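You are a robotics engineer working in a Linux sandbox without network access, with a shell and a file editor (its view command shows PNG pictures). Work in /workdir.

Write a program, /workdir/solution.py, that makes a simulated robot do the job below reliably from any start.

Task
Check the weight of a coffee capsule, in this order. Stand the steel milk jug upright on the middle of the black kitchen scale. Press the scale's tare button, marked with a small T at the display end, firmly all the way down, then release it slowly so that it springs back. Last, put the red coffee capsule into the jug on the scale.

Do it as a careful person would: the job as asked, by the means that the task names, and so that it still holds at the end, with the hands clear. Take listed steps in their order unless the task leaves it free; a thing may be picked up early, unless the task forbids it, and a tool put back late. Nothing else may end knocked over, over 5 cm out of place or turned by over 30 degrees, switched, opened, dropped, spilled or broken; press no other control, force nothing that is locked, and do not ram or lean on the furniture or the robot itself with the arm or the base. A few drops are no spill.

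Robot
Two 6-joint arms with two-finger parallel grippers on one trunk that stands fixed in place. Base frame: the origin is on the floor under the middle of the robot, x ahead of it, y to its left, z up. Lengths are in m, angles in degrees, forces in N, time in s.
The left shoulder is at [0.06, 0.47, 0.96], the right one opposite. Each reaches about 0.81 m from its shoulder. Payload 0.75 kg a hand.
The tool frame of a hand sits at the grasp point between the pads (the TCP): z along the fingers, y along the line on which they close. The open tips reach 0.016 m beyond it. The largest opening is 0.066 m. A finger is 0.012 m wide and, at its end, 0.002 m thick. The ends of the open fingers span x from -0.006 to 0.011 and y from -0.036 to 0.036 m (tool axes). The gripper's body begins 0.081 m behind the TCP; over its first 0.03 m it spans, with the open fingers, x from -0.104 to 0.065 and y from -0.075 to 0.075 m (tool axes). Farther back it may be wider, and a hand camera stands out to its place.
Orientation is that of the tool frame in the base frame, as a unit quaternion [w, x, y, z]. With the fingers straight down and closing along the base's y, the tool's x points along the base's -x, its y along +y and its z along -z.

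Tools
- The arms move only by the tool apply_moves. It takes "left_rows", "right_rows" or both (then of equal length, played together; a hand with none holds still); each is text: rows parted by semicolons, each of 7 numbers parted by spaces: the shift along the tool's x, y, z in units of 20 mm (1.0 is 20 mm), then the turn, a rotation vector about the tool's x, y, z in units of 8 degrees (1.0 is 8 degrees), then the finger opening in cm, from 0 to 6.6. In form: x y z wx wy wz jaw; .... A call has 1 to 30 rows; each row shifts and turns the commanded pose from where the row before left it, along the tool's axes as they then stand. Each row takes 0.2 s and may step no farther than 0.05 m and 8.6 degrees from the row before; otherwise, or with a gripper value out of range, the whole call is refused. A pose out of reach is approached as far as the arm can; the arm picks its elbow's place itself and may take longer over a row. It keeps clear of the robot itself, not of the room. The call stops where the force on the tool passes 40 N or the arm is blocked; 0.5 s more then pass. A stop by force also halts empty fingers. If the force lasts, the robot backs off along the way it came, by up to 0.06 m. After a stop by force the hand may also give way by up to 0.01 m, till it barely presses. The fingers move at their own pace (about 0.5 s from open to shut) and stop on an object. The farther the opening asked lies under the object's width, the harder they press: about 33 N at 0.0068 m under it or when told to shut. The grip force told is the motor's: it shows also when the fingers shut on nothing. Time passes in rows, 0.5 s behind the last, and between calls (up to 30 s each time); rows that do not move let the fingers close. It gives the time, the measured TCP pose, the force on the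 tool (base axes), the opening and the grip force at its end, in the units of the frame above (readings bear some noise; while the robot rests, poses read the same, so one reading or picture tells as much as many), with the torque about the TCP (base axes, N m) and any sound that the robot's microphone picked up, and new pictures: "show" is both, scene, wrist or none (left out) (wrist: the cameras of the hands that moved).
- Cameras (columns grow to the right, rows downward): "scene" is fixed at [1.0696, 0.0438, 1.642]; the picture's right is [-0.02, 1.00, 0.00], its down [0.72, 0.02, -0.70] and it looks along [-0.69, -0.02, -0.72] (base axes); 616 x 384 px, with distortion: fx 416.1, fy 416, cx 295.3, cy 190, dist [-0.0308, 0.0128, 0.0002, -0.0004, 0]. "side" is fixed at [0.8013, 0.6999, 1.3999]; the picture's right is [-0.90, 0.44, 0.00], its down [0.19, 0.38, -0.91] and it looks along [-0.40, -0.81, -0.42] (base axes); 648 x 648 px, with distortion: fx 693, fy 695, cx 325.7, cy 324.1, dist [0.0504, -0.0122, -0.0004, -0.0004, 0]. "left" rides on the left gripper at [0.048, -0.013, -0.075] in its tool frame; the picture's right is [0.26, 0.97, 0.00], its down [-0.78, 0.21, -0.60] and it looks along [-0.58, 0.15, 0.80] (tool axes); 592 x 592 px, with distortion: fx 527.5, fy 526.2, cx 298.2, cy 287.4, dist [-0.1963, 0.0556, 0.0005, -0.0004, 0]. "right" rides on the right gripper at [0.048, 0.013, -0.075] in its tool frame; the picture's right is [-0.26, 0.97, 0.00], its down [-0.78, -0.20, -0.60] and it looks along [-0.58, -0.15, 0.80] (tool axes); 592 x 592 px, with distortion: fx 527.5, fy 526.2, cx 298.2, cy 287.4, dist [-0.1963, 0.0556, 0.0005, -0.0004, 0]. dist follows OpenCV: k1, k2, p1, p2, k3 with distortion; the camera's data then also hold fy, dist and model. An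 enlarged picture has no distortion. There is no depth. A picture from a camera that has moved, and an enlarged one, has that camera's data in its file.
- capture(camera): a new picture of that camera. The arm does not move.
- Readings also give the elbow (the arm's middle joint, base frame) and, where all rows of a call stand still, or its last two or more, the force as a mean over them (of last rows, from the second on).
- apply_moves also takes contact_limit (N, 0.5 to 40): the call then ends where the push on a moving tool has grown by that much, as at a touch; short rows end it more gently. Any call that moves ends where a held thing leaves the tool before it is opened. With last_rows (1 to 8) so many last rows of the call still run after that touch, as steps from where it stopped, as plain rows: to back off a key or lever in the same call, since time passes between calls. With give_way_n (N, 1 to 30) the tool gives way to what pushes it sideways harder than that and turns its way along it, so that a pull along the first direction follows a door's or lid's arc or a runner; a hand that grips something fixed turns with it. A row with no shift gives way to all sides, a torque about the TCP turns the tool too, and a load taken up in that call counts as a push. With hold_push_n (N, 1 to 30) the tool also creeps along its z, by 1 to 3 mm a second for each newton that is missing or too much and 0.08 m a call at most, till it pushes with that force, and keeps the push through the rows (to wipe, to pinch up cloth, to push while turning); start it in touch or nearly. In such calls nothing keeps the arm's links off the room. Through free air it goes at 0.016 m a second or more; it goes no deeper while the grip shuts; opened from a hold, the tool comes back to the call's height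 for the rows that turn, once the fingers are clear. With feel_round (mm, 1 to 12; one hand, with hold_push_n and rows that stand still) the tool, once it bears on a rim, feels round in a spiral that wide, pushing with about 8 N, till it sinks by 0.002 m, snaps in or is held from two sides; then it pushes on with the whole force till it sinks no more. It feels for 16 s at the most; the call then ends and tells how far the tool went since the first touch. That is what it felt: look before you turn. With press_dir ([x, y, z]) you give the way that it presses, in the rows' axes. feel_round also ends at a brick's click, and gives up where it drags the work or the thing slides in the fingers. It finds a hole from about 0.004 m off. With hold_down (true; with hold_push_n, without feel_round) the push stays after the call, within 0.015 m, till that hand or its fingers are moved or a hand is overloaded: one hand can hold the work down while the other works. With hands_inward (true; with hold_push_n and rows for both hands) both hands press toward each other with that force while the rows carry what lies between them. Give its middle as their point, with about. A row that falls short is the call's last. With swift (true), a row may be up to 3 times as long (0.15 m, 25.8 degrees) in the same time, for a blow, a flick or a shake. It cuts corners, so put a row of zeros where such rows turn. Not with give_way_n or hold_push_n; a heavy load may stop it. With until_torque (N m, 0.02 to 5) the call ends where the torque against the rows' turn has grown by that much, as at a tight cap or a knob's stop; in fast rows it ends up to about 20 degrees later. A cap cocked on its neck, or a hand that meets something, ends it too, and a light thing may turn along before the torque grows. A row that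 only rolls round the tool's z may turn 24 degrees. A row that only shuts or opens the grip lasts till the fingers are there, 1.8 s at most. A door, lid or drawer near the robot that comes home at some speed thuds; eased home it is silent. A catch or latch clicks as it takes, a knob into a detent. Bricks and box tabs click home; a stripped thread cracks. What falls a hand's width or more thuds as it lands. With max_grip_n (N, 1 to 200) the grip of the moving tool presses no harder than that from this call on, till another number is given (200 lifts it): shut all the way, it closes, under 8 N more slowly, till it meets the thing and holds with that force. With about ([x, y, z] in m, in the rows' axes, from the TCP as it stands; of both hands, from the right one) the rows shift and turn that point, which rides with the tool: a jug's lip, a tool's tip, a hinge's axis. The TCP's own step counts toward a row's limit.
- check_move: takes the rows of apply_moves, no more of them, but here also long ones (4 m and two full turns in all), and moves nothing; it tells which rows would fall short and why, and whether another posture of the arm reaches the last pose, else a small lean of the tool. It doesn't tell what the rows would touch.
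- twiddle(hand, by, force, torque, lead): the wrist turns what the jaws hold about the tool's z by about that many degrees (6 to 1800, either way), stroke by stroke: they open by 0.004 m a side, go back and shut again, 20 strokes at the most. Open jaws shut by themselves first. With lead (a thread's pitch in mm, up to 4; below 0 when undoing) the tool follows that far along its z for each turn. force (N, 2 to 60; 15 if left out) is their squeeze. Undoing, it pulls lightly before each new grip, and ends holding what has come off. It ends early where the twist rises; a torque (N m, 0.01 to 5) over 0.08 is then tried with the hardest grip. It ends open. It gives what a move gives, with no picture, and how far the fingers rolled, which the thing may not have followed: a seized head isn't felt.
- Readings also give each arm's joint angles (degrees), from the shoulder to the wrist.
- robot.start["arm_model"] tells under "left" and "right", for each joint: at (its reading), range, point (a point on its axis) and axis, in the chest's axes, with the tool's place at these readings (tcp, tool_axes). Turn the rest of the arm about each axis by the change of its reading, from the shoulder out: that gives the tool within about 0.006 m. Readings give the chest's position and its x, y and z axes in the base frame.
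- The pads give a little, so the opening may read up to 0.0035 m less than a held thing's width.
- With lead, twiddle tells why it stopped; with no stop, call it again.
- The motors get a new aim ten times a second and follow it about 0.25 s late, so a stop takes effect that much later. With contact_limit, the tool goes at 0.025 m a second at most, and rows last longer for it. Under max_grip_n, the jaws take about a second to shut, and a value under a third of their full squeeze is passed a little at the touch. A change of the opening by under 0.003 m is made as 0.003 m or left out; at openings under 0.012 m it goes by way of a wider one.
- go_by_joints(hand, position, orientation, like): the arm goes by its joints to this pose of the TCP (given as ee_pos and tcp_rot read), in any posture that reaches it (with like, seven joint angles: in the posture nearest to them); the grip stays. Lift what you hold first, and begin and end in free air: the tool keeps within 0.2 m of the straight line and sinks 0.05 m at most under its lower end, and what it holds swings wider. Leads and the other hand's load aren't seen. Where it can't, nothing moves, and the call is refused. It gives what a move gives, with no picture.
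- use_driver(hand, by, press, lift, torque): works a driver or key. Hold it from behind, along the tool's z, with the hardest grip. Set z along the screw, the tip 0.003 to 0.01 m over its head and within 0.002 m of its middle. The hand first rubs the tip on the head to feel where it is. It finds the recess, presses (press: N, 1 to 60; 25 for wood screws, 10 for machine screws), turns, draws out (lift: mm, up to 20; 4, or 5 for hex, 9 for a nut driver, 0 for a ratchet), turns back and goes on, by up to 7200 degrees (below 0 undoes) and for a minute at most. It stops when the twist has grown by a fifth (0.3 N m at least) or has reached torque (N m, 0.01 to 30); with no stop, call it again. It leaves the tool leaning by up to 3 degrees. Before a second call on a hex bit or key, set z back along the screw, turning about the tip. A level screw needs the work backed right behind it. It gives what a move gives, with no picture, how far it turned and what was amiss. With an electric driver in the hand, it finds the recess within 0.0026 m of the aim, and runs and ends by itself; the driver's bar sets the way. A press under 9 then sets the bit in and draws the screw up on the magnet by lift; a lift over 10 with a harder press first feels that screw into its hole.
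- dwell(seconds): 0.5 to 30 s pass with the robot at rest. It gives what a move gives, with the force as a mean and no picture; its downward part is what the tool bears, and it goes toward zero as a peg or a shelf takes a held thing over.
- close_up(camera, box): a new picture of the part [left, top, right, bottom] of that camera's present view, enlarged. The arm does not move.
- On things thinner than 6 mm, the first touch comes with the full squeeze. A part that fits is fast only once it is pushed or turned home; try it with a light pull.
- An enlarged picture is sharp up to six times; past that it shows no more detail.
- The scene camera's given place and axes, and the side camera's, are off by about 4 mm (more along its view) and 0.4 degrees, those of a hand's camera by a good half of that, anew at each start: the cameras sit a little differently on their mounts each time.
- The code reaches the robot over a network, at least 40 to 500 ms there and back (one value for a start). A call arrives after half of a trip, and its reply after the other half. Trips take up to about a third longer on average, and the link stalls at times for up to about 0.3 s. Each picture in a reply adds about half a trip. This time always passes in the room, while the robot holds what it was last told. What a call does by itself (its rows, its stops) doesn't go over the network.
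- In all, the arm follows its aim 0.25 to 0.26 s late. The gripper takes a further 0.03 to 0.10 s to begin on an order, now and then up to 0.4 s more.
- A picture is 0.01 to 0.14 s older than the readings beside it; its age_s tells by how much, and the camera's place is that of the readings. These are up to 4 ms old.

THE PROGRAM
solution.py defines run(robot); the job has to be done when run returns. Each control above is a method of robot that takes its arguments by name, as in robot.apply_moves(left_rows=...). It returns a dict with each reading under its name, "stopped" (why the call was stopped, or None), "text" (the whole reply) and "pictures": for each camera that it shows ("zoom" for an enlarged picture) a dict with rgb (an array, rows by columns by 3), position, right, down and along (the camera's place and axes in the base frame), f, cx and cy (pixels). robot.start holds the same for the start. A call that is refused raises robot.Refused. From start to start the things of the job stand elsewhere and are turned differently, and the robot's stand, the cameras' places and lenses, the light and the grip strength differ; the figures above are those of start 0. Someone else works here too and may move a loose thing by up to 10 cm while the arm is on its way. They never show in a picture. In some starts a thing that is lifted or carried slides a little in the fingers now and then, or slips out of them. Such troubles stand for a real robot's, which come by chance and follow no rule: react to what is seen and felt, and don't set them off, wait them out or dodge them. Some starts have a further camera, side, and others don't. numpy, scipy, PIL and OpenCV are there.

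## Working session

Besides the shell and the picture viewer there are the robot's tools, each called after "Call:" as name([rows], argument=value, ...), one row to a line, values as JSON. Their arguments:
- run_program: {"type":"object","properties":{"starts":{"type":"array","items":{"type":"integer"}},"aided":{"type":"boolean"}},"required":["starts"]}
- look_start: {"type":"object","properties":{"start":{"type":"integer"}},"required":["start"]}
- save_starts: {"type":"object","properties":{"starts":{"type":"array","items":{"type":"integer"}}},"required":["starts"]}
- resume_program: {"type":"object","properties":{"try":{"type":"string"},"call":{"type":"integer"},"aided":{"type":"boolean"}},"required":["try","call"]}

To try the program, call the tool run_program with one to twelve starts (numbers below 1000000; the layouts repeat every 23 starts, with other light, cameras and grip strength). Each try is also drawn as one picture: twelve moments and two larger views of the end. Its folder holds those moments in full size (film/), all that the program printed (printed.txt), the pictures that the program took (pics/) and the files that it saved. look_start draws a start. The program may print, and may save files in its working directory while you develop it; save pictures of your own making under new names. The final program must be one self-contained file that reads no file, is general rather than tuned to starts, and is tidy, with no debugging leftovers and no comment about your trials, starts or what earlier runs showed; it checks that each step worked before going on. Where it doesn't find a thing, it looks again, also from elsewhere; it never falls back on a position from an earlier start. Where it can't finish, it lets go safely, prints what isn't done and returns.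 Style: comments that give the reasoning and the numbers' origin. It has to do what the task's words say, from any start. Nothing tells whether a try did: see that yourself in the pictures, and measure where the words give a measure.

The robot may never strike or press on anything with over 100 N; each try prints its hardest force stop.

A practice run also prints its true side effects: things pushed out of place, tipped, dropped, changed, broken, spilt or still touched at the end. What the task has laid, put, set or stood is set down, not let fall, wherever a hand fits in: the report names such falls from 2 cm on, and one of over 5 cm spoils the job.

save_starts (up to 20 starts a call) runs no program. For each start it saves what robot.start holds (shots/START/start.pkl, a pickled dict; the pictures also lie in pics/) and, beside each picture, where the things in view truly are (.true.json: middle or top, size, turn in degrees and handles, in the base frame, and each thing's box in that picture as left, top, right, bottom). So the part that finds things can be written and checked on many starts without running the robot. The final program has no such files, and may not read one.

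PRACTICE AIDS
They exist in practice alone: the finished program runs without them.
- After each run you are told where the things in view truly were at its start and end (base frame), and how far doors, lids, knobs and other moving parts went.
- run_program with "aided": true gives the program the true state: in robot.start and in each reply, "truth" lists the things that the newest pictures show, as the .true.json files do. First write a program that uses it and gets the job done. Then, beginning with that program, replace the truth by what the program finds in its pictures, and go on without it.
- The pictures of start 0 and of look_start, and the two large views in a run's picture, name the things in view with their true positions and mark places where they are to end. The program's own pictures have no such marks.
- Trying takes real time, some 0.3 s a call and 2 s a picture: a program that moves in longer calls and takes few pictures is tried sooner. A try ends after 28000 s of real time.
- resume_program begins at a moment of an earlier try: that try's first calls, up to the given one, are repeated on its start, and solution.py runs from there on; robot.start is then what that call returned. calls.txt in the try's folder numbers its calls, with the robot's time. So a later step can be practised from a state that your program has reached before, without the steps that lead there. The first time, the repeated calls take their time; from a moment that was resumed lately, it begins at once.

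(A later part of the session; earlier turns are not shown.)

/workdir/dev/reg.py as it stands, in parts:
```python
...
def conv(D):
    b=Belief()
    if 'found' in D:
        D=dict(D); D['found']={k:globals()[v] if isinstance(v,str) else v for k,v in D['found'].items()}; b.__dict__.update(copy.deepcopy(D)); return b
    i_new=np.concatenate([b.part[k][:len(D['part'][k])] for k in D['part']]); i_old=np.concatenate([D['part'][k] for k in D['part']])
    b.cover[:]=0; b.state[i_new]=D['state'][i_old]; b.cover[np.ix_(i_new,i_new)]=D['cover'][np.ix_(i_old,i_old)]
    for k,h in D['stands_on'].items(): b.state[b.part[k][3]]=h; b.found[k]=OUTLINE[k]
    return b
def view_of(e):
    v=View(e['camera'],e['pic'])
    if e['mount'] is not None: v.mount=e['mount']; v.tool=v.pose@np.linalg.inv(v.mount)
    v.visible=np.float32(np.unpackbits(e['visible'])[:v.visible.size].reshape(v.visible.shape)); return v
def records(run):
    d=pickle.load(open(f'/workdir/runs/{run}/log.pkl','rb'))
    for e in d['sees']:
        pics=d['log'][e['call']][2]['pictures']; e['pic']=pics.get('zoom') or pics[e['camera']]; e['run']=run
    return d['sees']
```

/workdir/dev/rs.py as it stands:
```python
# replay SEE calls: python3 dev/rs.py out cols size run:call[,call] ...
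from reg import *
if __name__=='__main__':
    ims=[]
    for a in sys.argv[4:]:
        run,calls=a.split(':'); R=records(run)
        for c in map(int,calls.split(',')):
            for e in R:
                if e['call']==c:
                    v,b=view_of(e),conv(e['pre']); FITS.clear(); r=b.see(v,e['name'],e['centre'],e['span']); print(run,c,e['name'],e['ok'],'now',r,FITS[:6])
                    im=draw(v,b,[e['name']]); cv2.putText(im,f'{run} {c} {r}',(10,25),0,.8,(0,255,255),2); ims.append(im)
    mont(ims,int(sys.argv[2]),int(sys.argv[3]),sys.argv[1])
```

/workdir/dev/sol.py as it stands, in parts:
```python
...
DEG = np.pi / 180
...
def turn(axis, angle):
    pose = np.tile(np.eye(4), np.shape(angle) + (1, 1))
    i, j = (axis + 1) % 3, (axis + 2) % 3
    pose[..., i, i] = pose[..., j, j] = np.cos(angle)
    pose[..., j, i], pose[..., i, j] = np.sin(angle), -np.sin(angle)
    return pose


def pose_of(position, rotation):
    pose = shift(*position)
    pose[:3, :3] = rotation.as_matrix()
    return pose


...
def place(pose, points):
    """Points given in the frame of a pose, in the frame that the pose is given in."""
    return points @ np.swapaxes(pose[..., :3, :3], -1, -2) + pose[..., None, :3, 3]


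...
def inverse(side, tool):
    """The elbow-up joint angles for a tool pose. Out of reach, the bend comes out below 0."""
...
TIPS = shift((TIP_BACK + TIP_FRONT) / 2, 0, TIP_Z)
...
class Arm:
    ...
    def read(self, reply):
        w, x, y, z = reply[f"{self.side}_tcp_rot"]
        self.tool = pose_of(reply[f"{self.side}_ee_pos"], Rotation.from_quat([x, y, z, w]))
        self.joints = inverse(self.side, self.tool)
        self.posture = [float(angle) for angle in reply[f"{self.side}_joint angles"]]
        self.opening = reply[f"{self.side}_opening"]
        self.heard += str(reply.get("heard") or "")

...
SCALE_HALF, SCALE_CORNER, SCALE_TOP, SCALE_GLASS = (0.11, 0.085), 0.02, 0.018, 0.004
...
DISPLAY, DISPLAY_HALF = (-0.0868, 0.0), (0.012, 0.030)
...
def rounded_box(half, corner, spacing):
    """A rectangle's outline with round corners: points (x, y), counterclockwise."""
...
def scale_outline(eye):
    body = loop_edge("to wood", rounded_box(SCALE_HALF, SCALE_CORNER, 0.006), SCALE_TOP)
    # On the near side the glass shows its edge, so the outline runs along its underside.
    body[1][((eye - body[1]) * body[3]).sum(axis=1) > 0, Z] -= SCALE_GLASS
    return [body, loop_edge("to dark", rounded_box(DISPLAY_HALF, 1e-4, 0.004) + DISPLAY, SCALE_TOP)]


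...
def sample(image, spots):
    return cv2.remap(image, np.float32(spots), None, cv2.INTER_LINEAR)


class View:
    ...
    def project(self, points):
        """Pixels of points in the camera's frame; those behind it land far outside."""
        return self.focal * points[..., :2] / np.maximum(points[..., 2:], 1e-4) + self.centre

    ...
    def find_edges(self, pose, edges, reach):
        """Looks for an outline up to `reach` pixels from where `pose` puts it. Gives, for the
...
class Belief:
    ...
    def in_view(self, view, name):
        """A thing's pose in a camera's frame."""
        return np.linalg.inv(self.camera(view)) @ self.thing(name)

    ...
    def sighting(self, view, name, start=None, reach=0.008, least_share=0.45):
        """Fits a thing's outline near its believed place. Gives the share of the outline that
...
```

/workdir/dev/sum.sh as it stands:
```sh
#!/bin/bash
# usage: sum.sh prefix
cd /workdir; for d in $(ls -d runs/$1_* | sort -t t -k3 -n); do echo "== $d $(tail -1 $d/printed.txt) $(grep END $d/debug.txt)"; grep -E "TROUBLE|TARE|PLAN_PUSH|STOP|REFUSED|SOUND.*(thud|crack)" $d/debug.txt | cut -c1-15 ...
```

```bash
cd /workdir; dev/sum.sh 021; echo; cut -c1-200 runs/021_start51/debug.txt
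```

```text
== runs/021_start46 Done. END clock 248.3 calls 142
  STOP 23 stopped in row 6 (left hand): the held thing left the tool; the commanded pose is now the measured one
TROUBLE the left arm stopped in row 6 (left hand): the held thing left the tool; the commanded pose is now the measured one
TROUBLE the jug has been moved
TROUBLE the jug has been moved
TARE off [ 1.5 -1.1] true [ 2. -1.]
== runs/021_start47 Done. END clock 149.3 calls 89
TROUBLE the jug has been moved
TARE off [1.2 0.5] true [1.7 0.8]
== runs/021_start48 Done. END clock 212.7 calls 119
TARE off [ 3.3 -8.2] true [  4.4 -10.8]
== runs/021_start49 Done. END clock 197.6 calls 108
TROUBLE the jug has been moved
TARE off [ 2.4 -1.1] true [ 2.7 -1.5]
== runs/021_start50 Done. END clock 135.1 calls 82
TARE off [ 2.9 -6.3] true [ 4.2 -7.4]
== runs/021_start51 Not done: the scale is not tared; the capsule is not in the jug. END clock 213.4 calls 111
TARE off [0.4 1. ] true [-35.5   1.7]
TROUBLE the tare button did not click
TARE off [0.5 0.8] true [-35.5   1.7]
TROUBLE the tare button did not click
TARE off [0.6 1. ] true [-35.5   1.7]
TROUBLE something holds the left hand back
TARE off [0.7 1. ] true [-35.5   1.7]
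TROUBLE the tare button did not click
TARE off [0.7 0.9] true [-35.5   1.7]
TROUBLE the tare button did not click
== runs/021_start52 Done. END clock 115.7 calls 78
TARE off [ 0.9 -2.2] true [-0. -2.]
== runs/021_start53 Done. END clock 128.8 calls 78
TARE off [ 5.1 -1.8] true [ 6.2 -1.8]
== runs/021_start54 Done. END clock 120.3 calls 78
TARE off [ 2.4 -0.4] true [ 4.2 -0.8]
== runs/021_start55 Done. END clock 137.3 calls 80
TARE off [ 4.  -5.2] true [ 3.6 -4.8]
== runs/021_start56 Done. END clock 141.5 calls 86
TARE off [ 3.5 -4.7] true [ 4.  -5.6]
TROUBLE the capsule has been moved
== runs/021_start58 Done. END clock 160.9 calls 93
TARE off [ 2.6 -3.3] true [ 5.  -4.3]

 #4 SEE scene scale moved 0.91/1.0 0.30/1.0 0.42/1.0 ..4 max 0.91/1.0 scale z0 tilt0 chg [613.9 203.4  -0.3] err [ 3.9  6.4 -0.3] table 901.2
 #6 SEE scene jug moved 0.89/1.0 0.17/1.0 0.17/1.0 ..4 max 0.89/1.0 jug_o z0 tilt0 chg [ 405.5  -16.6 -165.2] err [ 2.7  4.3 -2.2] table 901.0
 #8 SEE scene capsule moved 0.83/1.0 0.08/1.0 0.13/1.0 ..22 max 1.00/1.0 capsu z10 tilt1 chg [452.5  99.8   5.5] err [ 7.5 -6.2  5.5] table 901.1
PLAN #10 jug c1.5 left lean35 bend50 roll-75 gap 49 -> [632.4 203.4 919.1] yaw 165
  #11 t21 left to [ 485.  238. 1104.] miss [1.4 1.5 2.3] bend 37 open 66.0 F [-20.1, 11.7, -12.8]
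SEE_FINGERS #12 left True [-0.2  1.1  0.3]
 #12 SEE left scale moved 0.47/0.9 0.74/0.9 0.36/0.9 ..6 max 0.74/0.9 scale z0 tilt0 chg [   2.6    4.3 -176.9] err [   7.    10.8 -177.2] table 901.1
  #13 t24 left to [ 482.  237. 1101.] miss [-0.7  1.4 -2.3] bend 38 open 66.0 F [6.6, -3.2, 6.2]
 #14 SEE left scale there 0.74/0.9  chg [-0.1 -1.5 -0.8] err [   6.9    9.3 -178. ] table 901.5
  #15 t26 left to [ 350.   34. 1072.] miss [-0.6 -0.2  2.4] bend 37 open 66.0 F [-15.1, 22.0, -14.8]
 #16 SEE left jug there 0.73/1.0  chg [ 2.3 -0.4  0.2] err [ 5.   4.3 -2. ] table 901.8
PLAN #16 jug c0.4 left lean25 bend48 roll-48 gap 48 -> [597.  201.2 919.8] yaw -164
  #17 t29 left to [ 397.   26. 1014.] miss [-1.9 -1.3  0.3] bend 46 open 66.0 F [2.7, -5.0, 7.7]
 #18 SEE left jug there 0.84/0.6  chg [ 0.4 -0.4 -0.2] err [ 5.4  3.9 -2.2] table 901.9
  #20 t32 left to [418.  20. 970.] miss [ 0.7 -0.6 -0.3] bend 48 open 36.0 F [2.2, -4.3, 7.6]
GRASP #21 jug opening 4.3
  #22 t35 left to [ 416.   23. 1024.] miss [-1.7  1.1 -5.3] bend 48 open 4.3 F [15.7, -23.5, 4.9]
  #23 t39 left to [ 602.  237. 1025.] miss [ 1.2 -1.4 -1.1] bend 45 open 4.3 F [-25.2, 11.7, -11.3]
  #24 t40 left to [ 603.  232. 1003.] miss [ 1.6 -0.8  0.8] bend 44 open 4.3 F [-25.9, 13.1, -10.4]
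  #25 t42 left to [604. 231. 983.] miss [-0.4  1.3  4.9] bend 45 open 4.3 F [-13.4, 6.7, -0.4]
 #26 SEE scene scale there 0.69/0.9  chg [ 1.2 -1.  -0.4] err [   7.2    2.7 -179.7] table 901.4
  #28 t45 left to [ 583.  237. 1030.] miss [-0.1  0.4 -0.6] bend 45 open 36.2 F [0.0, 1.1, -9.8]
  #29 t46 left to [ 579.  239. 1060.] miss [-0.9 -0.2  3.9] bend 45 open 36.2 F [19.3, -8.2, 5.8]
  #30 t48 left to [ 519.  224. 1085.] miss [ 3.2 -0.9 -1.6] bend 43 open 36.2 F [3.6, -0.2, -5.1]
 #32 SEE left jug there 0.81/1.0  chg [ 1.5 -0.   4.4] err [5.9 2.5 1.4] table 901.7
  #33 t50 left to [ 482.  235. 1103.] miss [-0.1 -0.6  0.3] bend 36 open 66.0 F [-21.9, 13.7, -16.8]
 #34 SEE left scale there 0.99/0.5  chg [ 0.1  0.2 -0. ] err [   6.2    3.3 -179.5] table 901.9
TARE off [0.4 1. ] true [-35.5   1.7]
PLAN_PRESS #34 lean45 bend42 roll91
  #35 t56 left to [700. 252. 979.] miss [-1.6  2.9  2.5] bend 43 open 66.0 F [3.6, -1.0, 5.6]
 #36 SEE left scale None 0.35/0.4 0.34/0.4 1.00/0.2 ..5 max 1.00/0.2  chg [0. 0. 0.] err [   6.2    3.3 -179.5] table 901.9
 #37 SEE scene scale there 0.70/0.9  chg [ 0.8 -0.9 -0.3] err [   7.     2.4 -179.7] table 901.4
  #39 t59 left to [699. 252. 932.] miss [-0.9  0.2  1.6] bend 42 open 0.0 F [-29.0, 5.6, -2.6]
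  #40 t63 left to [698. 252. 910.] miss [ 2.2 -1.2 13.2] bend 42 open 0.0 F [-15.7, 3.7, 7.7]
  #42 t75 left to [699. 252. 932.] miss [-1.2 -1.7 -0.9] bend 43 open 0.0 F [19.9, -2.8, -3.4]
  #43 t76 left to [ 690.  252. 1071.] miss [-2.7 -0.6 -3.2] bend 44 open 0.0 F [-1.7, 1.7, -9.5]
TROUBLE the tare button did not click
  #44 t77 left to [ 687.  251. 1068.] miss [ 0.1 -0.2  1.7] bend 44 open 0.0 F [28.7, -4.1, 5.9]
  #45 t81 left to [ 520.  225. 1084.] miss [ 1.  -2.6  1.4] bend 42 open 0.0 F [1.8, 0.8, -8.4]
 #47 SEE left jug there 0.78/1.0  chg [ 0.1 -0.1 -0. ] err [6.1 2.4 1.4] table 901.9
  #48 t84 left to [ 482.  235. 1103.] miss [-1.  -1.9 -3.6] bend 36 open 65.8 F [-20.8, 11.9, -15.7]
 #49 SEE left scale there 0.97/0.5  chg [ 0.1  0.1 -0. ] err [   6.2    3.4 -179.5] table 901.9
TARE off [0.5 0.8] true [-35.5   1.7]
PLAN_PRESS #49 lean45 bend42 roll91
  #50 t89 left to [700. 252. 979.] miss [-1.3 -2.4  4. ] bend 42 open 65.8 F [2.5, -0.1, 5.3]
 #51 SEE left scale None 0.43/0.4 0.34/0.4 1.00/0.2 ..5 max 1.00/0.2  chg [0. 0. 0.] err [   6.2    3.4 -179.5] table 901.9
 #52 SEE scene scale there 0.66/0.9  chg [ 0.8 -1.1 -0.3] err [   7.     2.3 -179.8] table 901.3
  #54 t93 left to [700. 252. 932.] miss [0.2 0.3 1.2] bend 42 open 0.0 F [-26.8, 4.5, -2.3]
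  #55 t96 left to [698. 252. 910.] miss [ 2.1  1.1 13. ] bend 43 open 0.0 F [7.2, -0.1, 13.5]
  #57 t110 left to [700. 252. 932.] miss [-3.   0.5  2.6] bend 43 open 0.0 F [23.5, -3.5, -2.4]
  #58 t112 left to [ 689.  254. 1062.] miss [-0.   0.3  2.1] bend 42 open 0.0 F [-1.6, -0.2, -9.7]
TROUBLE the tare button did not click
  #59 t113 left to [ 689.  254. 1065.] miss [-0.2  0.1  2.8] bend 42 open 0.0 F [23.4, -4.4, 2.1]
  #60 t116 left to [ 520.  224. 1084.] miss [-1.7  0.8 -1.3] bend 43 open 0.0 F [14.3, -6.9, 2.3]
 #62 SEE left jug there 0.81/1.0  chg [ 0. -0.  0.] err [6.2 2.4 1.4] table 901.9
  #63 t119 left to [ 482.  235. 1103.] miss [ 0.5 -3.2 -2.9] bend 34 open 65.6 F [-22.1, 13.2, -17.1]
 #64 SEE left scale there 0.99/0.5  chg [ 0.1 -0.  -0. ] err [   6.2    3.4 -179.5] table 902.0
TARE off [0.6 1. ] true [-35.5   1.7]
PLAN_PRESS #64 lean45 bend42 roll91
  #65 t124 left to [700. 252. 979.] miss [-4.8  2.1  3.4] bend 44 open 65.6 F [-8.1, 0.0, 2.3]
 #66 SEE left scale None 0.35/0.4 0.35/0.4 1.00/0.2 ..5 max 1.00/0.2  chg [0. 0. 0.] err [   6.2    3.4 -179.5] table 902.0
 #67 SEE scene scale there 0.67/0.9  chg [ 0.8 -1.2 -0.3] err [   7.     2.1 -179.8] table 901.2
  #69 t128 left to [700. 252. 932.] miss [-4.5  1.6 -0.3] bend 45 open 0.0 F [-3.1, 2.5, 4.7]
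  #70 t129 left to [700. 252. 932.] miss [-4.5  1.6 -4.7] bend 44 open 0.0 F [-15.2, 3.0, 1.5]
  #71 t130 left to [700. 252. 932.] miss [-3.9 -0.5 -8.5] bend 44 open 0.0 F [-28.2, 4.1, -2.8]
  #72 t130 left to [700. 252. 932.] miss [-3.   1.8 -7.9] bend 43 open 0.0 F [-8.2, 2.1, -3.5]
TROUBLE something holds the left hand back
  #73 t132 left to [ 690.  255. 1064.] miss [ 0.3  1.6 -0.3] bend 43 open 0.0 F [-0.6, 0.4, -9.8]
  #74 t136 left to [ 521.  224. 1084.] miss [-1.9  0.7  1.6] bend 44 open 0.0 F [13.3, -5.3, 0.6]
 #76 SEE left jug there 0.84/1.0  chg [ 0. -0.  0.] err [6.3 2.4 1.4] table 901.9
  #77 t138 left to [ 482.  235. 1102.] miss [-0.1 -0.9 -6.2] bend 36 open 65.9 F [-22.6, 12.7, -15.0]
 #78 SEE left scale there 0.99/0.5  chg [0.1 0.  0. ] err [   6.3    3.3 -179.5] table 902.0
TARE off [0.7 1. ] true [-35.5   1.7]
PLAN_PRESS #78 lean45 bend42 roll91
  #79 t144 left to [700. 252. 979.] miss [-0.5  0.8 -0.4] bend 43 open 65.9 F [0.9, -1.1, 4.5]
 #80 SEE left scale None 0.46/0.3 0.34/0.4 0.24/0.4 ..5 max 1.00/0.2  chg [0. 0. 0.] err [   6.3    3.3 -179.5] table 902.0
 #81 SEE scene scale there 0.67/0.9  chg [ 0.7 -1.2 -0.3] err [   6.9    2.1 -179.7] table 901.3
  #83 t148 left to [700. 252. 932.] miss [-1.6  1.6  1.7] bend 43 open 0.0 F [0.1, 0.7, 4.1]
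  #84 t149 left to [700. 252. 932.] miss [-1.9  0.6 -2.5] bend 43 open 0.0 F [-17.8, 2.4, -0.5]
  #85 t150 left to [700. 252. 932.] miss [-2.1 -0.1 -2.5] bend 43 open 0.0 F [-21.8, 2.9, -1.4]
  #86 t151 left to [700. 252. 932.] miss [-0.6  1.5 -1.7] bend 42 open 0.0 F [-28.5, 5.0, -2.4]
  #87 t154 left to [698. 252. 910.] miss [ 2.1  1.1 13.6] bend 42 open 0.0 F [-2.3, 2.4, 13.1]
  #89 t167 left to [700. 252. 932.] miss [-2.7  0.5  2.2] bend 43 open 0.0 F [23.7, -4.7, -2.3]
  #90 t169 left to [ 690.  254. 1062.] miss [ 1.  -1.2  1.7] bend 42 open 0.0 F [-1.4, 0.3, -8.9]
TROUBLE the tare button did not click
  #91 t170 left to [ 691.  253. 1064.] miss [ 0.  -0.1  1.3] bend 42 open 0.0 F [-3.4, 0.3, -9.2]
  #92 t173 left to [ 520.  225. 1084.] miss [-2.4 -2.6  2.7] bend 42 open 0.0 F [1.7, 0.3, -7.3]
 #94 SEE left jug there 0.75/1.0  chg [ 0. -0.  0.] err [6.4 2.4 1.4] table 901.9
  #95 t176 left to [ 482.  235. 1103.] miss [ 4.5 -4.   3.8] bend 31 open 65.6 F [-23.3, 13.7, -17.2]
 #96 SEE left scale there 0.97/0.5  chg [0.1 0.  0. ] err [   6.3    3.4 -179.5] table 901.9
TARE off [0.7 0.9] true [-35.5   1.7]
PLAN_PRESS #96 lean45 bend42 roll91
  #97 t182 left to [700. 252. 979.] miss [-3.3  2.3  0.4] bend 45 open 65.6 F [5.5, -1.8, 6.7]
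 #98 SEE left scale None 0.38/0.4 0.31/0.4 1.00/0.2 ..5 max 1.00/0.2  chg [0. 0. 0.] err [   6.3    3.4 -179.5] table 901.9
 #99 SEE scene scale there 0.69/0.9  chg [ 0.6 -1.3 -0.3] err [   6.9    2.1 -179.8] table 901.3
  #101 t185 left to [700. 252. 932.] miss [-4.4  3.9 -4. ] bend 45 open 0.0 F [-27.9, 5.4, -2.8]
  #102 t186 left to [700. 252. 932.] miss [-3.6  2.8 -5.4] bend 44 open 0.0 F [-28.1, 5.3, -2.2]
  #103 t187 left to [700. 252. 932.] miss [-2.4  1.2 -6.1] bend 43 open 0.0 F [-28.7, 4.8, -2.7]
  #104 t188 left to [700. 252. 932.] miss [-0.3  0.4 -3.5] bend 43 open 0.0 F [1.4, 1.3, -8.0]
  #105 t194 left to [698. 252. 910.] miss [ 2.3 -1.4 13.4] bend 42 open 0.0 F [5.4, 0.8, 11.2]
  #107 t206 left to [700. 252. 932.] miss [0.  1.1 2.2] bend 42 open 0.0 F [27.2, -4.6, -2.0]
  #108 t208 left to [ 692.  255. 1063.] miss [0.5 1.7 0.1] bend 42 open 0.0 F [-1.1, 0.7, -9.9]
TROUBLE the tare button did not click
  #109 t209 left to [ 693.  256. 1063.] miss [-0.3  0.   2.1] bend 41 open 0.0 F [11.4, -1.1, -2.5]
  #110 t213 left to [ 295.  466. 1149.] miss [-0.2 -5.3 10.4] bend 75 open 0.0 F [12.3, -0.8, 10.2]
END clock 213.4 calls 111
```

```bash
cd /workdir; sed -n '/TARE/,/READ_DISPLAY/p' runs/021_start48/debug.txt | cut -c1-200; sed -n '/TARE/,/READ_DISPLAY/p' runs/021_start47/debug.txt | cut -c1-200
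```

```text
TARE off [ 3.3 -8.2] true [  4.4 -10.8]
PLAN_PRESS #50 lean40 bend47 roll4
  #51 t93 left to [519. -22. 981.] miss [-0.8 -1.7 -1.4] bend 47 open 65.7 F [3.5, -4.1, 6.0]
 #52 SEE left scale None 1.00/0.2 0.38/0.4 0.43/0.4 ..5 max 1.00/0.2  chg [0. 0. 0.] err [ 3.8  0.8 -0.3] table 900.2
 #53 SEE scene scale there 0.96/0.8  chg [ 0.1 -0.1 -0. ] err [ 3.9  0.7 -0.3] table 900.1
  #55 t98 left to [519. -22. 934.] miss [-0.8  0.  -2.3] bend 47 open 0.0 F [-18.9, 18.3, -3.6]
  #56 t99 left to [519. -22. 934.] miss [ 1.  -0.1 -2.9] bend 47 open 0.0 F [21.4, -23.0, 0.2]
  #57 t100 left to [519. -22. 934.] miss [ 1.2  0.2 -2.7] bend 47 open 0.0 F [13.1, -12.9, -2.9]
  #58 t101 left to [519. -22. 934.] miss [-0.8  1.  -2.2] bend 48 open 0.0 F [19.2, -21.0, -0.5]
  #59 t105 left to [518. -21. 911.] miss [ 3.2 -5.2 15.2] bend 47 open 0.0 F [-9.2, 8.8, 3.8]
  SOUND 60 click
  #61 t114 left to [519. -22. 934.] miss [-2.4  2.5 -1.6] bend 48 open 0.0 F [15.1, -17.9, -1.4]
  #62 t116 left to [ 511.  -15. 1060.] miss [-0.4  3.   4.3] bend 49 open 0.0 F [16.8, -15.2, 4.0]
  #63 t118 left to [ 447.   76. 1010.] miss [ 1.7 -1.4  4.2] bend 43 open 0.0 F [-9.9, 8.5, -5.2]
 #65 SEE left scale there 0.78/0.7  chg [ 0.   0.1 -0. ] err [ 3.9  0.9 -0.3] table 900.3
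READ_DISPLAY #65 zero
TARE off [1.2 0.5] true [1.7 0.8]
PLAN_PRESS #44 lean30 bend45 roll-5
  #45 t81 left to [527.  19. 980.] miss [-1.7 -0.5 -1.4] bend 45 open 65.7 F [-17.7, 18.2, -4.3]
 #46 SEE left scale None 1.00/0.2 0.41/0.4 0.39/0.4 ..5 max 1.00/0.2  chg [0. 0. 0.] err [-5.3 -1.  -0.1] table 898.7
 #47 SEE scene scale there 0.99/0.8  chg [ 0.1  0.  -0. ] err [-5.2 -1.  -0.1] table 898.6
  #49 t85 left to [527.  19. 933.] miss [ 1.   0.3 -0.7] bend 44 open 0.0 F [-8.5, 8.0, -0.1]
  SOUND 50 click
  #50 t88 left to [526.  20. 910.] miss [ 2.  -0.1 13.9] bend 45 open 0.0 F [-11.3, 12.6, 8.8]
  #52 t99 left to [527.  19. 933.] miss [-1.6  0.8 -6.2] bend 45 open 0.0 F [1.7, -2.0, -6.7]
  #53 t101 left to [ 520.   25. 1062.] miss [-1.5 -0.9 -2.9] bend 45 open 0.0 F [17.1, -17.5, 5.7]
  #54 t103 left to [ 461.  110. 1014.] miss [-1.1 -1.9  0.1] bend 42 open 0.0 F [-19.6, 16.2, -11.1]
 #56 SEE left scale there 0.72/0.7  chg [ 0.2 -0.1 -0. ] err [-5.2 -1.2 -0.1] table 898.9
READ_DISPLAY #56 zero
```

View /workdir/runs/021_start51/film.png

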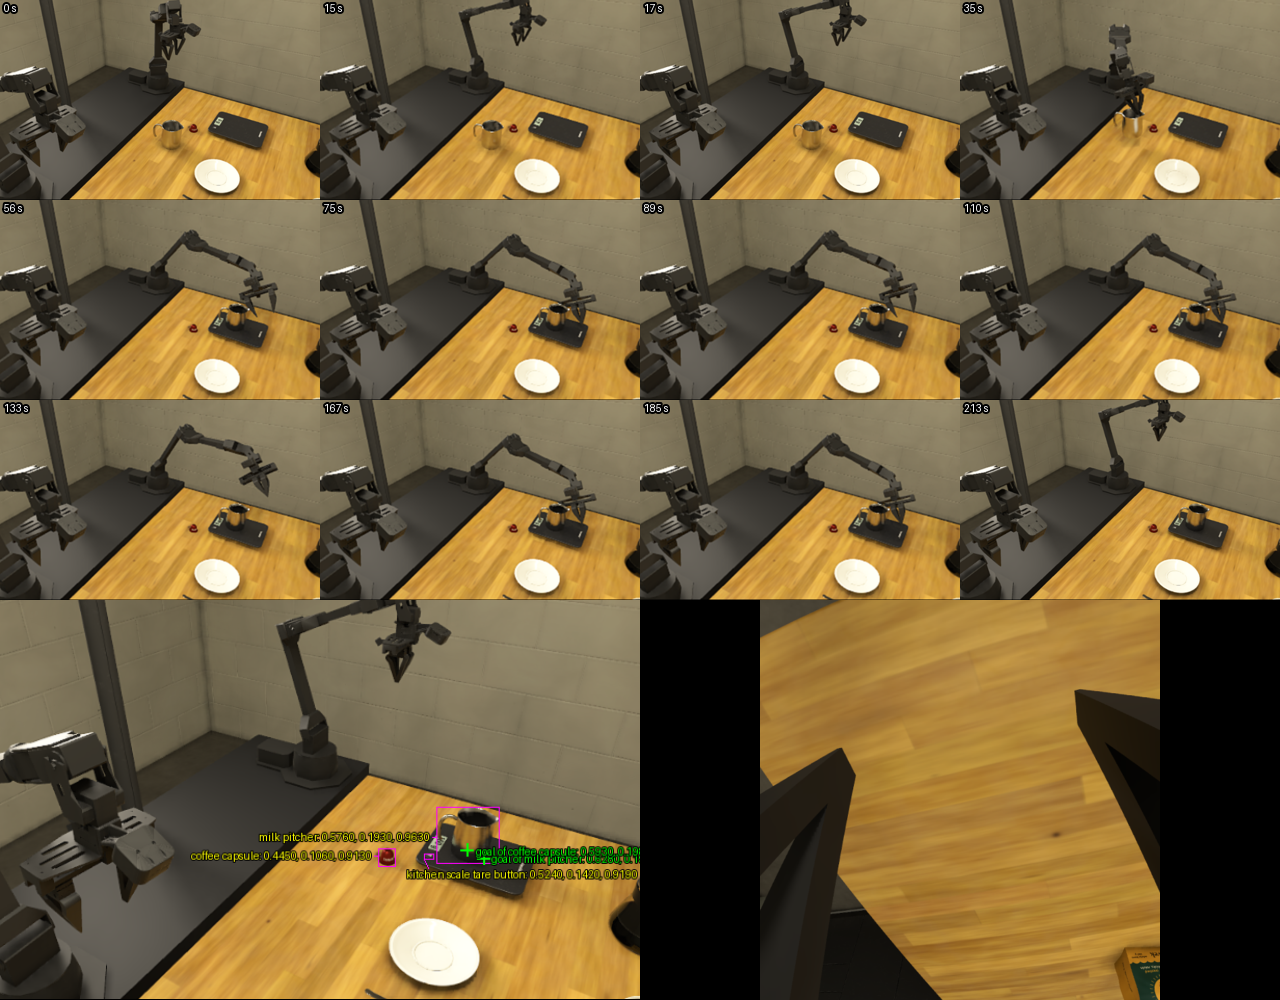

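```bash
cd /workdir; cat dev/reg.py; export OMP_NUM_THREADS=1; PYTHONPATH=$PYTHONPATH:dev python3 dev/rs.py dev/m0.png 3 560 021_start51:4,12,36 021_start48:50,52,65
```

```text
# regression over recorded sightings: python3 reg.py name  -> table of supports and errors
from tv import *
import glob,os
def conv(D):
    b=Belief()
    if 'found' in D:
        D=dict(D); D['found']={k:globals()[v] if isinstance(v,str) else v for k,v in D['found'].items()}; b.__dict__.update(copy.deepcopy(D)); return b
    i_new=np.concatenate([b.part[k][:len(D['part'][k])] for k in D['part']]); i_old=np.concatenate([D['part'][k] for k in D['part']])
    b.cover[:]=0; b.state[i_new]=D['state'][i_old]; b.cover[np.ix_(i_new,i_new)]=D['cover'][np.ix_(i_old,i_old)]
    for k,h in D['stands_on'].items(): b.state[b.part[k][3]]=h; b.found[k]=OUTLINE[k]
    return b
def view_of(e):
    v=View(e['camera'],e['pic'])
    if e['mount'] is not None: v.mount=e['mount']; v.tool=v.pose@np.linalg.inv(v.mount)
    v.visible=np.float32(np.unpackbits(e['visible'])[:v.visible.size].reshape(v.visible.shape)); return v
def records(run):
    d=pickle.load(open(f'/workdir/runs/{run}/log.pkl','rb'))
    for e in d['sees']:
        pics=d['log'][e['call']][2]['pictures']; e['pic']=pics.get('zoom') or pics[e['camera']]; e['run']=run
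    return d['sees']
021_start51 4 scale moved now moved [(0.91, 1.0), (0.3, 1.0), (0.42, 1.0), (0.36, 1.0)]
021_start51 12 scale moved now moved [(0.47, 0.89), (0.74, 0.92), (0.36, 0.93), (0.39, 0.99), (0.34, 0.98), (0.48, 0.89)]
021_start51 36 scale None now None [(0.35, 0.36), (0.34, 0.42), (1.0, 0.17), (0.13, 0.37), (0.35, 0.36)]
021_start48 50 scale there now there [(0.95, 0.79)]
021_start48 52 scale None now None [(1.0, 0.18), (0.38, 0.4), (0.43, 0.36), (0.12, 0.4), (1.0, 0.19)]
021_start48 65 scale there now there [(0.78, 0.7)]
```

View /workdir/dev/m0.png

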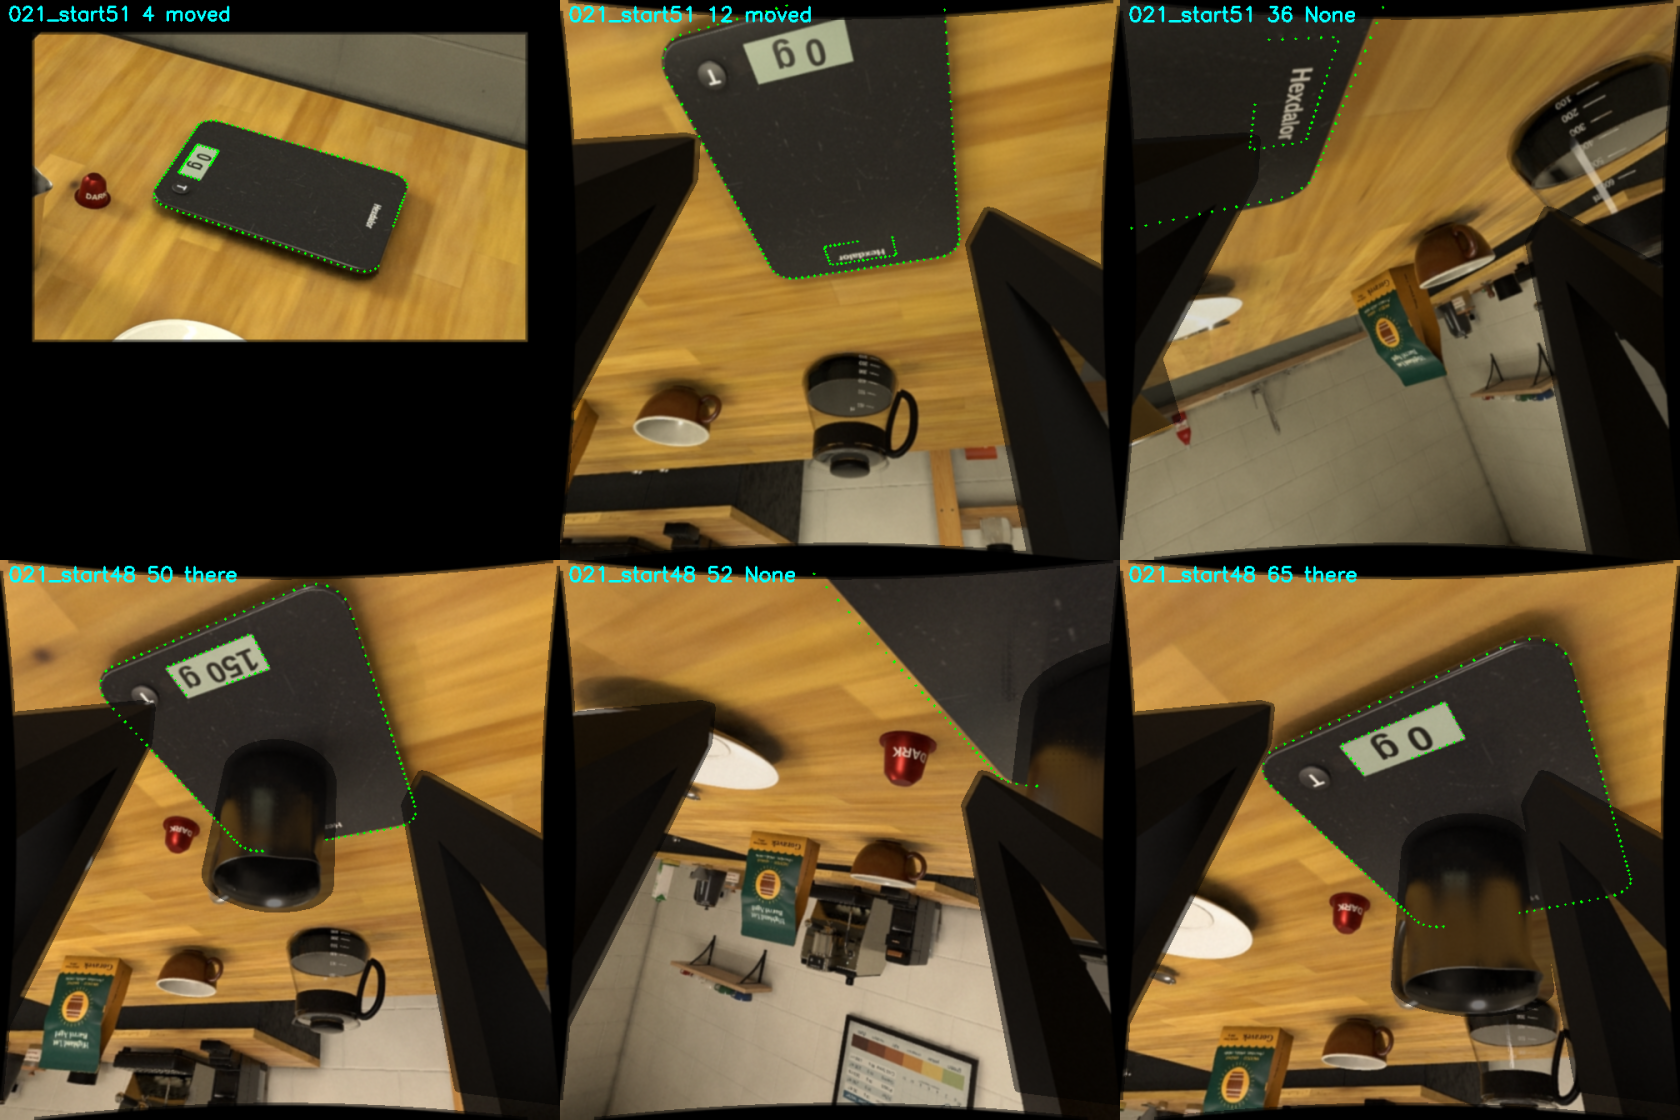

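```bash
cd /workdir; cat > dev/press.py <<'EOF'
from tv import *
import glob
for d in sorted(sum([glob.glob(f'/workdir/runs/{p}_*') for p in sys.argv[1:]],[])):
    try: L=pickle.load(open(d+'/log.pkl','rb'))['log']
    except: continue
    txt=open(d+'/debug.txt').read().split('\n')
    for i,(n,kw,r) in enumerate(L):
        if 'click' in str(r.get('heard')):
            def q(r): 
                w,x,y,z=r['left_tcp_rot']; T=pose_of(r['left_ee_pos'],Rotation.from_quat([x,y,z,w])); return inverse('left',T)/DEG,(T@TIPS)[:3,3]*1000
            b=[t['now'] for t in r.get('truth',[]) if 'tare' in t['name']]
            q0,p0=q(L[i-1][2]);q1,p1=q(r)
            print(d[-12:],i,'dq',q1-q0,'dp',p1-p0,'F',r['left_ft_force'],b, r['heard'])
EOF
PYTHONPATH=$PYTHONPATH:dev python3 dev/press.py 018 019 021; python3 - <<'EOF'
import pickle
L=pickle.load(open('/workdir/runs/021_start48/log.pkl','rb'))['log']
for i in (58,59,60,61): print(i,L[i][1].get('left_rows','')[:260],'\n',L[i][2]['text'][:700])
EOF
```

```text
s/018_start0 74 dq [-0.01 -0.84  0.37 -0.19 -0.92 -0.18] dp [  0.6   -1.21 -10.22] F [-5.4, 4.2, 12.3] [0.002] click
s/018_start1 60 dq [-0.17 -0.98 -0.32  0.43 -0.76 -0.21] dp [ 1.87 -2.56 -7.39] F [-17.1, 17.4, 5.0] [0.002] click
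/018_start11 67 dq [ 0.01 -0.87  0.24  0.01 -0.62  0.05] dp [ 0.52 -0.59 -9.61] F [-12.8, 16.5, 4.0] [0.002] click
/018_start13 37 dq [-0.01 -1.37 -0.36  0.12 -0.19  0.03] dp [  1.43  -0.55 -10.79] F [2.5, -1.5, 16.7] [0.002] click
/018_start14 77 dq [-0.09 -0.69  0.07  0.61 -0.18 -0.54] dp [ 0.47  0.58 -7.84] F [-3.8, 3.7, 9.2] [0.002] click
/018_start15 76 dq [-0.05 -1.39 -0.8   0.53  0.14  0.11] dp [  2.12   0.03 -10.14] F [-14.9, 11.1, 7.1] [0.002] click
/018_start17 55 dq [-0.19 -0.89  0.15  0.57 -0.43  0.33] dp [ 0.4  -0.15 -9.2 ] F [-3.0, 4.8, 15.6] [0.002] click
/018_start18 50 dq [-0.19 -1.37 -0.52  0.3   0.8  -0.33] dp [-0.92  0.48 -8.59] F [-11.1, 14.0, 12.3] [0.002] click
s/018_start2 124 dq [-0.17 -0.95 -0.97  0.52  0.57 -0.68] dp [ 0.34 -1.67 -5.27] F [-18.1, 19.9, 6.9] [0.002] click
/018_start22 39 dq [-0.07 -1.33 -0.58  0.45  0.18 -0.33] dp [ 1.35 -0.34 -9.51] F [-4.8, 8.2, 8.0] [0.002] click
s/018_start8 77 dq [ 0.14 -1.17 -0.19 -0.42 -0.29  0.76] dp [  1.01  -0.35 -11.03] F [8.2, -7.2, 15.0] [0.002] click
/019_start15 69 dq [-0.08 -0.81  0.57  0.17 -1.24 -0.19] dp [  1.08  -1.26 -10.91] F [16.5, -12.8, 18.6] [0.002] click
s/019_start2 68 dq [-0.01 -1.12 -0.22  0.13 -1.    0.03] dp [ 2.44 -1.99 -9.19] F [-11.4, 13.7, 7.0] [0.002] click
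/019_start21 55 dq [-0.18 -0.63 -0.09  0.65  0.03 -0.72] dp [-0.13  0.08 -6.34] F [-7.3, 6.8, 9.2] [0.002] click
s/019_start7 88 dq [ 0.16 -1.47 -0.72 -0.24  0.35  0.22] dp [  1.26   0.16 -11.67] F [-10.9, 9.5, 4.4] [0.002] click
s/019_start8 80 dq [ 0.07 -1.17 -0.57 -0.24  0.56 -0.14] dp [-0.19  0.1  -9.78] F [-9.5, 4.3, 6.4] [0.002] click
/021_start46 102 dq [ 0.03 -1.07 -0.43  0.21  0.45  0.24] dp [ 0.2   1.12 -9.47] F [-20.6, 12.9, 5.5] [0.002] click
/021_start47 50 dq [-0.04 -0.65  0.24  0.28 -0.27 -0.07] dp [-0.07  0.55 -8.56] F [-11.3, 12.6, 8.8] [0.002] click
/021_start48 60 dq [ 0.15  0.89  0.93 -0.27  1.32  0.21] dp [-4.16  5.5   0.44] F [12.2, -13.7, -3.3] [-0.0] click
/021_start49 51 dq [ 0.01 -0.83  0.38 -0.01 -0.76 -0.49] dp [  0.4   -0.43 -10.12] F [-13.7, 13.9, 6.9] [0.002] click
/021_start50 39 dq [ 0.09 -2.09 -1.37  0.23  1.19 -0.46] dp [  1.7    0.82 -12.  ] F [-18.6, 11.2, 3.0] [0.002] click
/021_start52 38 dq [ 0.22 -0.98  0.38 -0.75 -0.27  0.38] dp [-1.84  0.32 -9.69] F [-6.0, 3.4, 23.0] [0.002] click
/021_start53 39 dq [ 0.17 -1.62 -1.   -0.08 -0.37  0.3 ] dp [  4.25  -1.65 -10.32] F [-21.3, 18.0, 1.6] [0.002] click
/021_start54 39 dq [-0.11 -1.82 -1.74  0.36  1.21 -0.37] dp [  1.54  -1.28 -10.1 ] F [-19.6, 13.4, 5.2] [0.002] click
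/021_start55 41 dq [-0.17 -0.88 -0.01  0.46  0.38 -0.42] dp [-1.    1.53 -8.61] F [-9.9, 14.5, 8.2] [0.002] click
/021_start56 37 dq [ 0.12 -1.42 -0.03 -0.03 -0.31  0.67] dp [  0.99   0.42 -12.8 ] F [-14.9, 11.5, 11.5] [0.002] click
/021_start58 56 dq [ 0.1  -1.31 -0.75 -0.42 -0.31  0.23] dp [ 2.5  -1.94 -8.91] F [-5.1, 3.0, 10.6] [0.002] click
58 0.14236 -0.05236 -0.06355 0.02560 0.11820 -0.01987 0.00000 
 clock: 100.9
left_ee_pos: [0.5134, -0.0155, 0.9455]
left_tcp_rot: [0.306, 0.381, 0.86, -0.15]
left_ft_force: [19.2, -21.0, -0.5]
left_wrist_torque: [-0.16, -0.29, -0.02]
left_opening: 0.0
left_gripper_force: 25.0
left_joint angles: [46.2, 40.7, 0.0, 58.8, 3.6, 40.9, -3.4]
left_elbow: [0.2272, 0.296, 1.1491]
right_ee_pos: [0.2957, -0.4708, 1.169]
right_tcp_rot: [-0.005, -0.014, 1.0, -0.004]
right_ft_force: [1.6, -0.2, 0.1]
right_wrist_torque: [0.04, -0.04, 0.01]
right_opening: 0.0355
right_gripper_force: 0.1
right_joint angles: [0.2, -19.3, 0.0, 88.6, -0.5, 111.3, -1.7]
right_elbow: [0.0171, -0.4701, 1.2633]
left joints allow a turn about the tool's z of: [170.0, -180.0]
chest position: [-0.0
59 0.03746 0.01180 0.08571 -0.00110 0.00809 -0.00111 0.00000;0.03769 0.01180 0.08568 -0.00110 0.00809 -0.00111 0.00000;0.03791 0.01181 0.08565 -0.00110 0.00809 -0.00111 0.00000;0.03814 0.01181 0.08561 -0.00110 0.00809 -0.00111 0.00000;0.03836 0.01182 0.08558 -0.0 
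 clock: 105.3
left_ee_pos: [0.5164, -0.0206, 0.9399]
left_tcp_rot: [0.312, 0.379, 0.858, -0.155]
left_ft_force: [-9.2, 8.8, 3.8]
left_wrist_torque: [0.37, 0.23, -0.01]
left_opening: 0.0
left_gripper_force: 25.2
left_joint angles: [46.3, 41.9, 0.0, 58.1, 4.0, 39.4, -3.5]
left_elbow: [0.229, 0.293, 1.1442]
right_ee_pos: [0.2953, -0.471, 1.1693]
right_tcp_rot: [-0.004, -0.014, 1.0, -0.004]
right_ft_force: [2.3, -0.1, -0.1]
right_wrist_torque: [0.01, -0.06, 0.0]
right_opening: 0.0355
right_gripper_force: 0.2
right_joint angles: [0.2, -19.3, 0.0, 88.6, -0.5, 111.3, -1.7]
right_elbow: [0.0171, -0.4701, 1.2633]
left joints allow a turn about the tool's z of: [170.0, -180.0]
chest position: [-0.0001,
60 -0.02220 -0.00122 -0.04329 -0.00038 -0.00472 0.00029 0.00000;-0.02215 -0.00122 -0.04330 -0.00038 -0.00472 0.00029 0.00000;-0.02210 -0.00122 -0.04331 -0.00038 -0.00472 0.00028 0.00000;-0.02204 -0.00122 -0.04332 -0.00038 -0.00472 0.00028 0.00000;-0.02199 -0.0012 
 clock: 112.1
left_ee_pos: [0.5125, -0.0153, 0.9405]
left_tcp_rot: [0.301, 0.38, 0.861, -0.152]
left_ft_force: [12.2, -13.7, -3.3]
left_wrist_torque: [-0.29, -0.26, 0.03]
left_opening: 0.0
left_gripper_force: 25.2
left_joint angles: [46.2, 41.0, 0.0, 59.1, 4.3, 40.6, -3.8]
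left_elbow: [0.2271, 0.296, 1.147]
right_ee_pos: [0.2951, -0.471, 1.1696]
right_tcp_rot: [-0.004, -0.014, 1.0, -0.004]
right_ft_force: [2.7, -0.4, 0.7]
right_wrist_torque: [0.02, -0.04, 0.01]
right_opening: 0.0355
right_gripper_force: 0.0
right_joint angles: [0.2, -19.4, 0.0, 88.6, -0.5, 111.3, -1.7]
right_elbow: [0.0171, -0.4701, 1.2633]
left joints allow a turn about the tool's z of: [170.0, -180.0]
chest position: [-0.00
61 -0.02061 -0.00115 -0.04356 -0.00040 -0.00472 0.00027 0.00000;-0.02056 -0.00115 -0.04356 -0.00040 -0.00472 0.00027 0.00000;-0.02051 -0.00115 -0.04357 -0.00040 -0.00472 0.00027 0.00000;-0.02045 -0.00114 -0.04358 -0.00040 -0.00472 0.00026 0.00000;-0.02040 -0.0011 
 clock: 114.2
left_ee_pos: [0.5119, -0.014, 0.9461]
left_tcp_rot: [0.304, 0.378, 0.861, -0.152]
left_ft_force: [15.1, -17.9, -1.4]
left_wrist_torque: [0.06, 0.01, 0.01]
left_opening: 0.0
left_gripper_force: 25.0
left_joint angles: [46.2, 40.2, 0.0, 59.6, 4.1, 40.7, -3.4]
left_elbow: [0.2258, 0.298, 1.1511]
right_ee_pos: [0.2951, -0.471, 1.1697]
right_tcp_rot: [-0.004, -0.014, 1.0, -0.004]
right_ft_force: [2.4, -0.1, 0.2]
right_wrist_torque: [0.02, -0.01, -0.02]
right_opening: 0.0355
right_gripper_force: 0.2
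right_joint angles: [0.2, -19.4, 0.0, 88.6, -0.5, 111.3, -1.7]
right_elbow: [0.0171, -0.4701, 1.2633]
left joints allow a turn about the tool's z of: [170.0, -180.0]
chest position: [-0.00
```

```bash
cd /workdir; cat > dev/disp.py <<'EOF'
from reg import *
rows=[]
for d in sorted(sum([glob.glob(f'/workdir/runs/{p}_*') for p in sys.argv[1:]],[])):
    run=os.path.basename(d)
    if run=='021_start51': continue
    try: R=records(run)
    except Exception as e: continue
    for e in R:
        if e['name']!='scale' or not e['ok']: continue
        v,b=view_of(e),conv(e['post']); T=b.in_view(v,'scale')
        line=np.c_[rounded_box((.009,.027),1e-4,.004)+DISPLAY]; pts=np.c_[line,np.full(len(line),SCALE_TOP)]
        o=[]
        for P in (T,T@turn(Z,np.pi)):
            px=v.project(place(P,pts))[None]; vis=sample(v.visible,px)>.5; sh=sample(v.shade,px)
            o+=[vis.mean(),np.median(sh[vis]) if vis.mean()>.3 else np.nan]
        rows.append((run,e['call'],e['camera'],*o))
A=np.array([r[3:] for r in rows])
print(len(A),'true',np.nanpercentile(A[:,1],[0,1,5,50,100]),'flip',np.nanpercentile(A[:,3],[0,50,90,95,99,100]))
for k in np.argsort(A[:,1])[:5]: print(rows[k])
for k in np.argsort(-np.nan_to_num(A[:,3]))[:8]: print(rows[k])
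EOF
PYTHONPATH=$PYTHONPATH:dev OMP_NUM_THREADS=1 timeout 550 python3 dev/disp.py 018 019 020 021
```

```text
302 true [0.44 0.8  1.05 1.32 1.8 ] flip [0.23 0.36 0.7  0.82 1.58 1.61]
('020_start8', 29, 'left', np.float64(1.0), np.float32(0.43566257), np.float64(0.9), np.float32(0.33499908))
('020_start25', 49, 'left', np.float64(1.0), np.float32(0.4483798), np.float64(0.7666666666666667), np.float32(0.7714715))
('021_start53', 25, 'scene', np.float64(1.0), np.float32(0.67240363), np.float64(0.0), nan)
('021_start46', 88, 'scene', np.float64(1.0), np.float32(0.8712963), np.float64(0.4), np.float32(0.288552))
('019_start7', 85, 'scene', np.float64(0.9666666666666667), np.float32(0.9144201), np.float64(1.0), np.float32(0.29413432))
('018_start11', 52, 'scene', np.float64(1.0), np.float32(1.2984049), np.float64(1.0), np.float32(1.608737))
('018_start11', 28, 'scene', np.float64(0.7666666666666667), np.float32(1.3792374), np.float64(1.0), np.float32(1.5823799))
('018_start11', 4, 'scene', np.float64(1.0), np.float32(1.3738377), np.float64(1.0), np.float32(1.5737886))
('018_start17', 42, 'scene', np.float64(1.0), np.float32(1.2154026), np.float64(1.0), np.float32(1.5579869))
('018_start17', 4, 'scene', np.float64(1.0), np.float32(1.3142436), np.float64(1.0), np.float32(1.5380305))
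('019_start15', 42, 'scene', np.float64(0.23333333333333334), nan, np.float64(1.0), np.float32(0.8277442))
('018_start15', 42, 'scene', np.float64(0.2), nan, np.float64(1.0), np.float32(0.8270645))
('019_start15', 65, 'scene', np.float64(1.0), np.float32(1.0293448), np.float64(1.0), np.float32(0.823058))
```

```bash
cd /workdir; cat > dev/disp.py <<'EOF'
from reg import *
rows=[]
for d in sorted(sum([glob.glob(f'/workdir/runs/{p}_*') for p in sys.argv[1:]],[])):
    run=os.path.basename(d)
    if run=='021_start51': continue
    try: R=records(run)
    except Exception as e: continue
    for e in R:
        if e['name']!='scale' or not e['ok']: continue
        v,b=view_of(e),conv(e['post']); s,T,_=b.sighting(v,'scale',least_share=.25)
        o=[]
        for P in (T,T@turn(Z,np.pi)):
            ed=scale_outline(np.linalg.inv(P)[:3,3])[1:]; pts,_,_,n=v.find_edges(P,ed,3)
            o+=[n,len(pts)/n if n>=8 else np.nan]
        rows.append((run,e['call'],e['camera'],e['ok'],*o))
A=np.array([r[4:] for r in rows],float)
print(len(A),'true',np.nanpercentile(A[:,1],[0,1,5,50,100]),'flip',np.nanpercentile(A[:,3],[0,50,90,95,99,100]))
for k in np.argsort(A[:,1])[:8]: print(rows[k][:4],A[k])
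for k in np.argsort(-np.nan_to_num(A[:,3]))[:8]: print(rows[k][:4],A[k])
print([(rows[k][:4],A[k,0]) for k in np.argsort(A[:,0]) if rows[k][3]=='moved'][:4])
EOF
PYTHONPATH=$PYTHONPATH:dev OMP_NUM_THREADS=1 timeout 550 python3 dev/disp.py 018 019 020 021
```

```text
302 true [0.29 0.43 0.73 1.   1.  ] flip [0.   0.06 0.4  0.43 0.5  0.54]
('021_start53', 25, 'scene', 'there') [35.    0.29  0.     nan]
('020_start8', 29, 'left', 'moved') [35.    0.34 28.    0.54]
('020_start25', 49, 'left', 'moved') [35.    0.37 23.    0.52]
('018_start11', 12, 'left', 'there') [35.    0.46 35.    0.14]
('018_start11', 42, 'left', 'there') [35.    0.51  9.    0.33]
('018_start22', 12, 'left', 'there') [35.    0.51 35.    0.34]
('021_start55', 35, 'left', 'there') [35.    0.54  8.    0.12]
('018_start11', 36, 'left', 'there') [35.    0.57  9.    0.33]
('020_start8', 29, 'left', 'moved') [35.    0.34 28.    0.54]
('020_start25', 49, 'left', 'moved') [35.    0.37 23.    0.52]
('018_start21', 142, 'left', 'there') [35.   1.  14.   0.5]
('018_start21', 150, 'left', 'there') [35.   1.  14.   0.5]
('018_start21', 134, 'left', 'there') [35.    1.   13.    0.46]
('021_start58', 29, 'left', 'there') [35.    1.   35.    0.43]
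('021_start47', 23, 'left', 'there') [35.    1.   35.    0.43]
('018_start2', 47, 'left', 'there') [35.    1.   35.    0.43]
[(('021_start56', 4, 'scene', 'moved'), np.float64(35.0)), (('021_start55', 4, 'scene', 'moved'), np.float64(35.0)), (('021_start54', 4, 'scene', 'moved'), np.float64(35.0)), (('021_start52', 4, 'scene', 'moved'), np.float64(35.0))]
```

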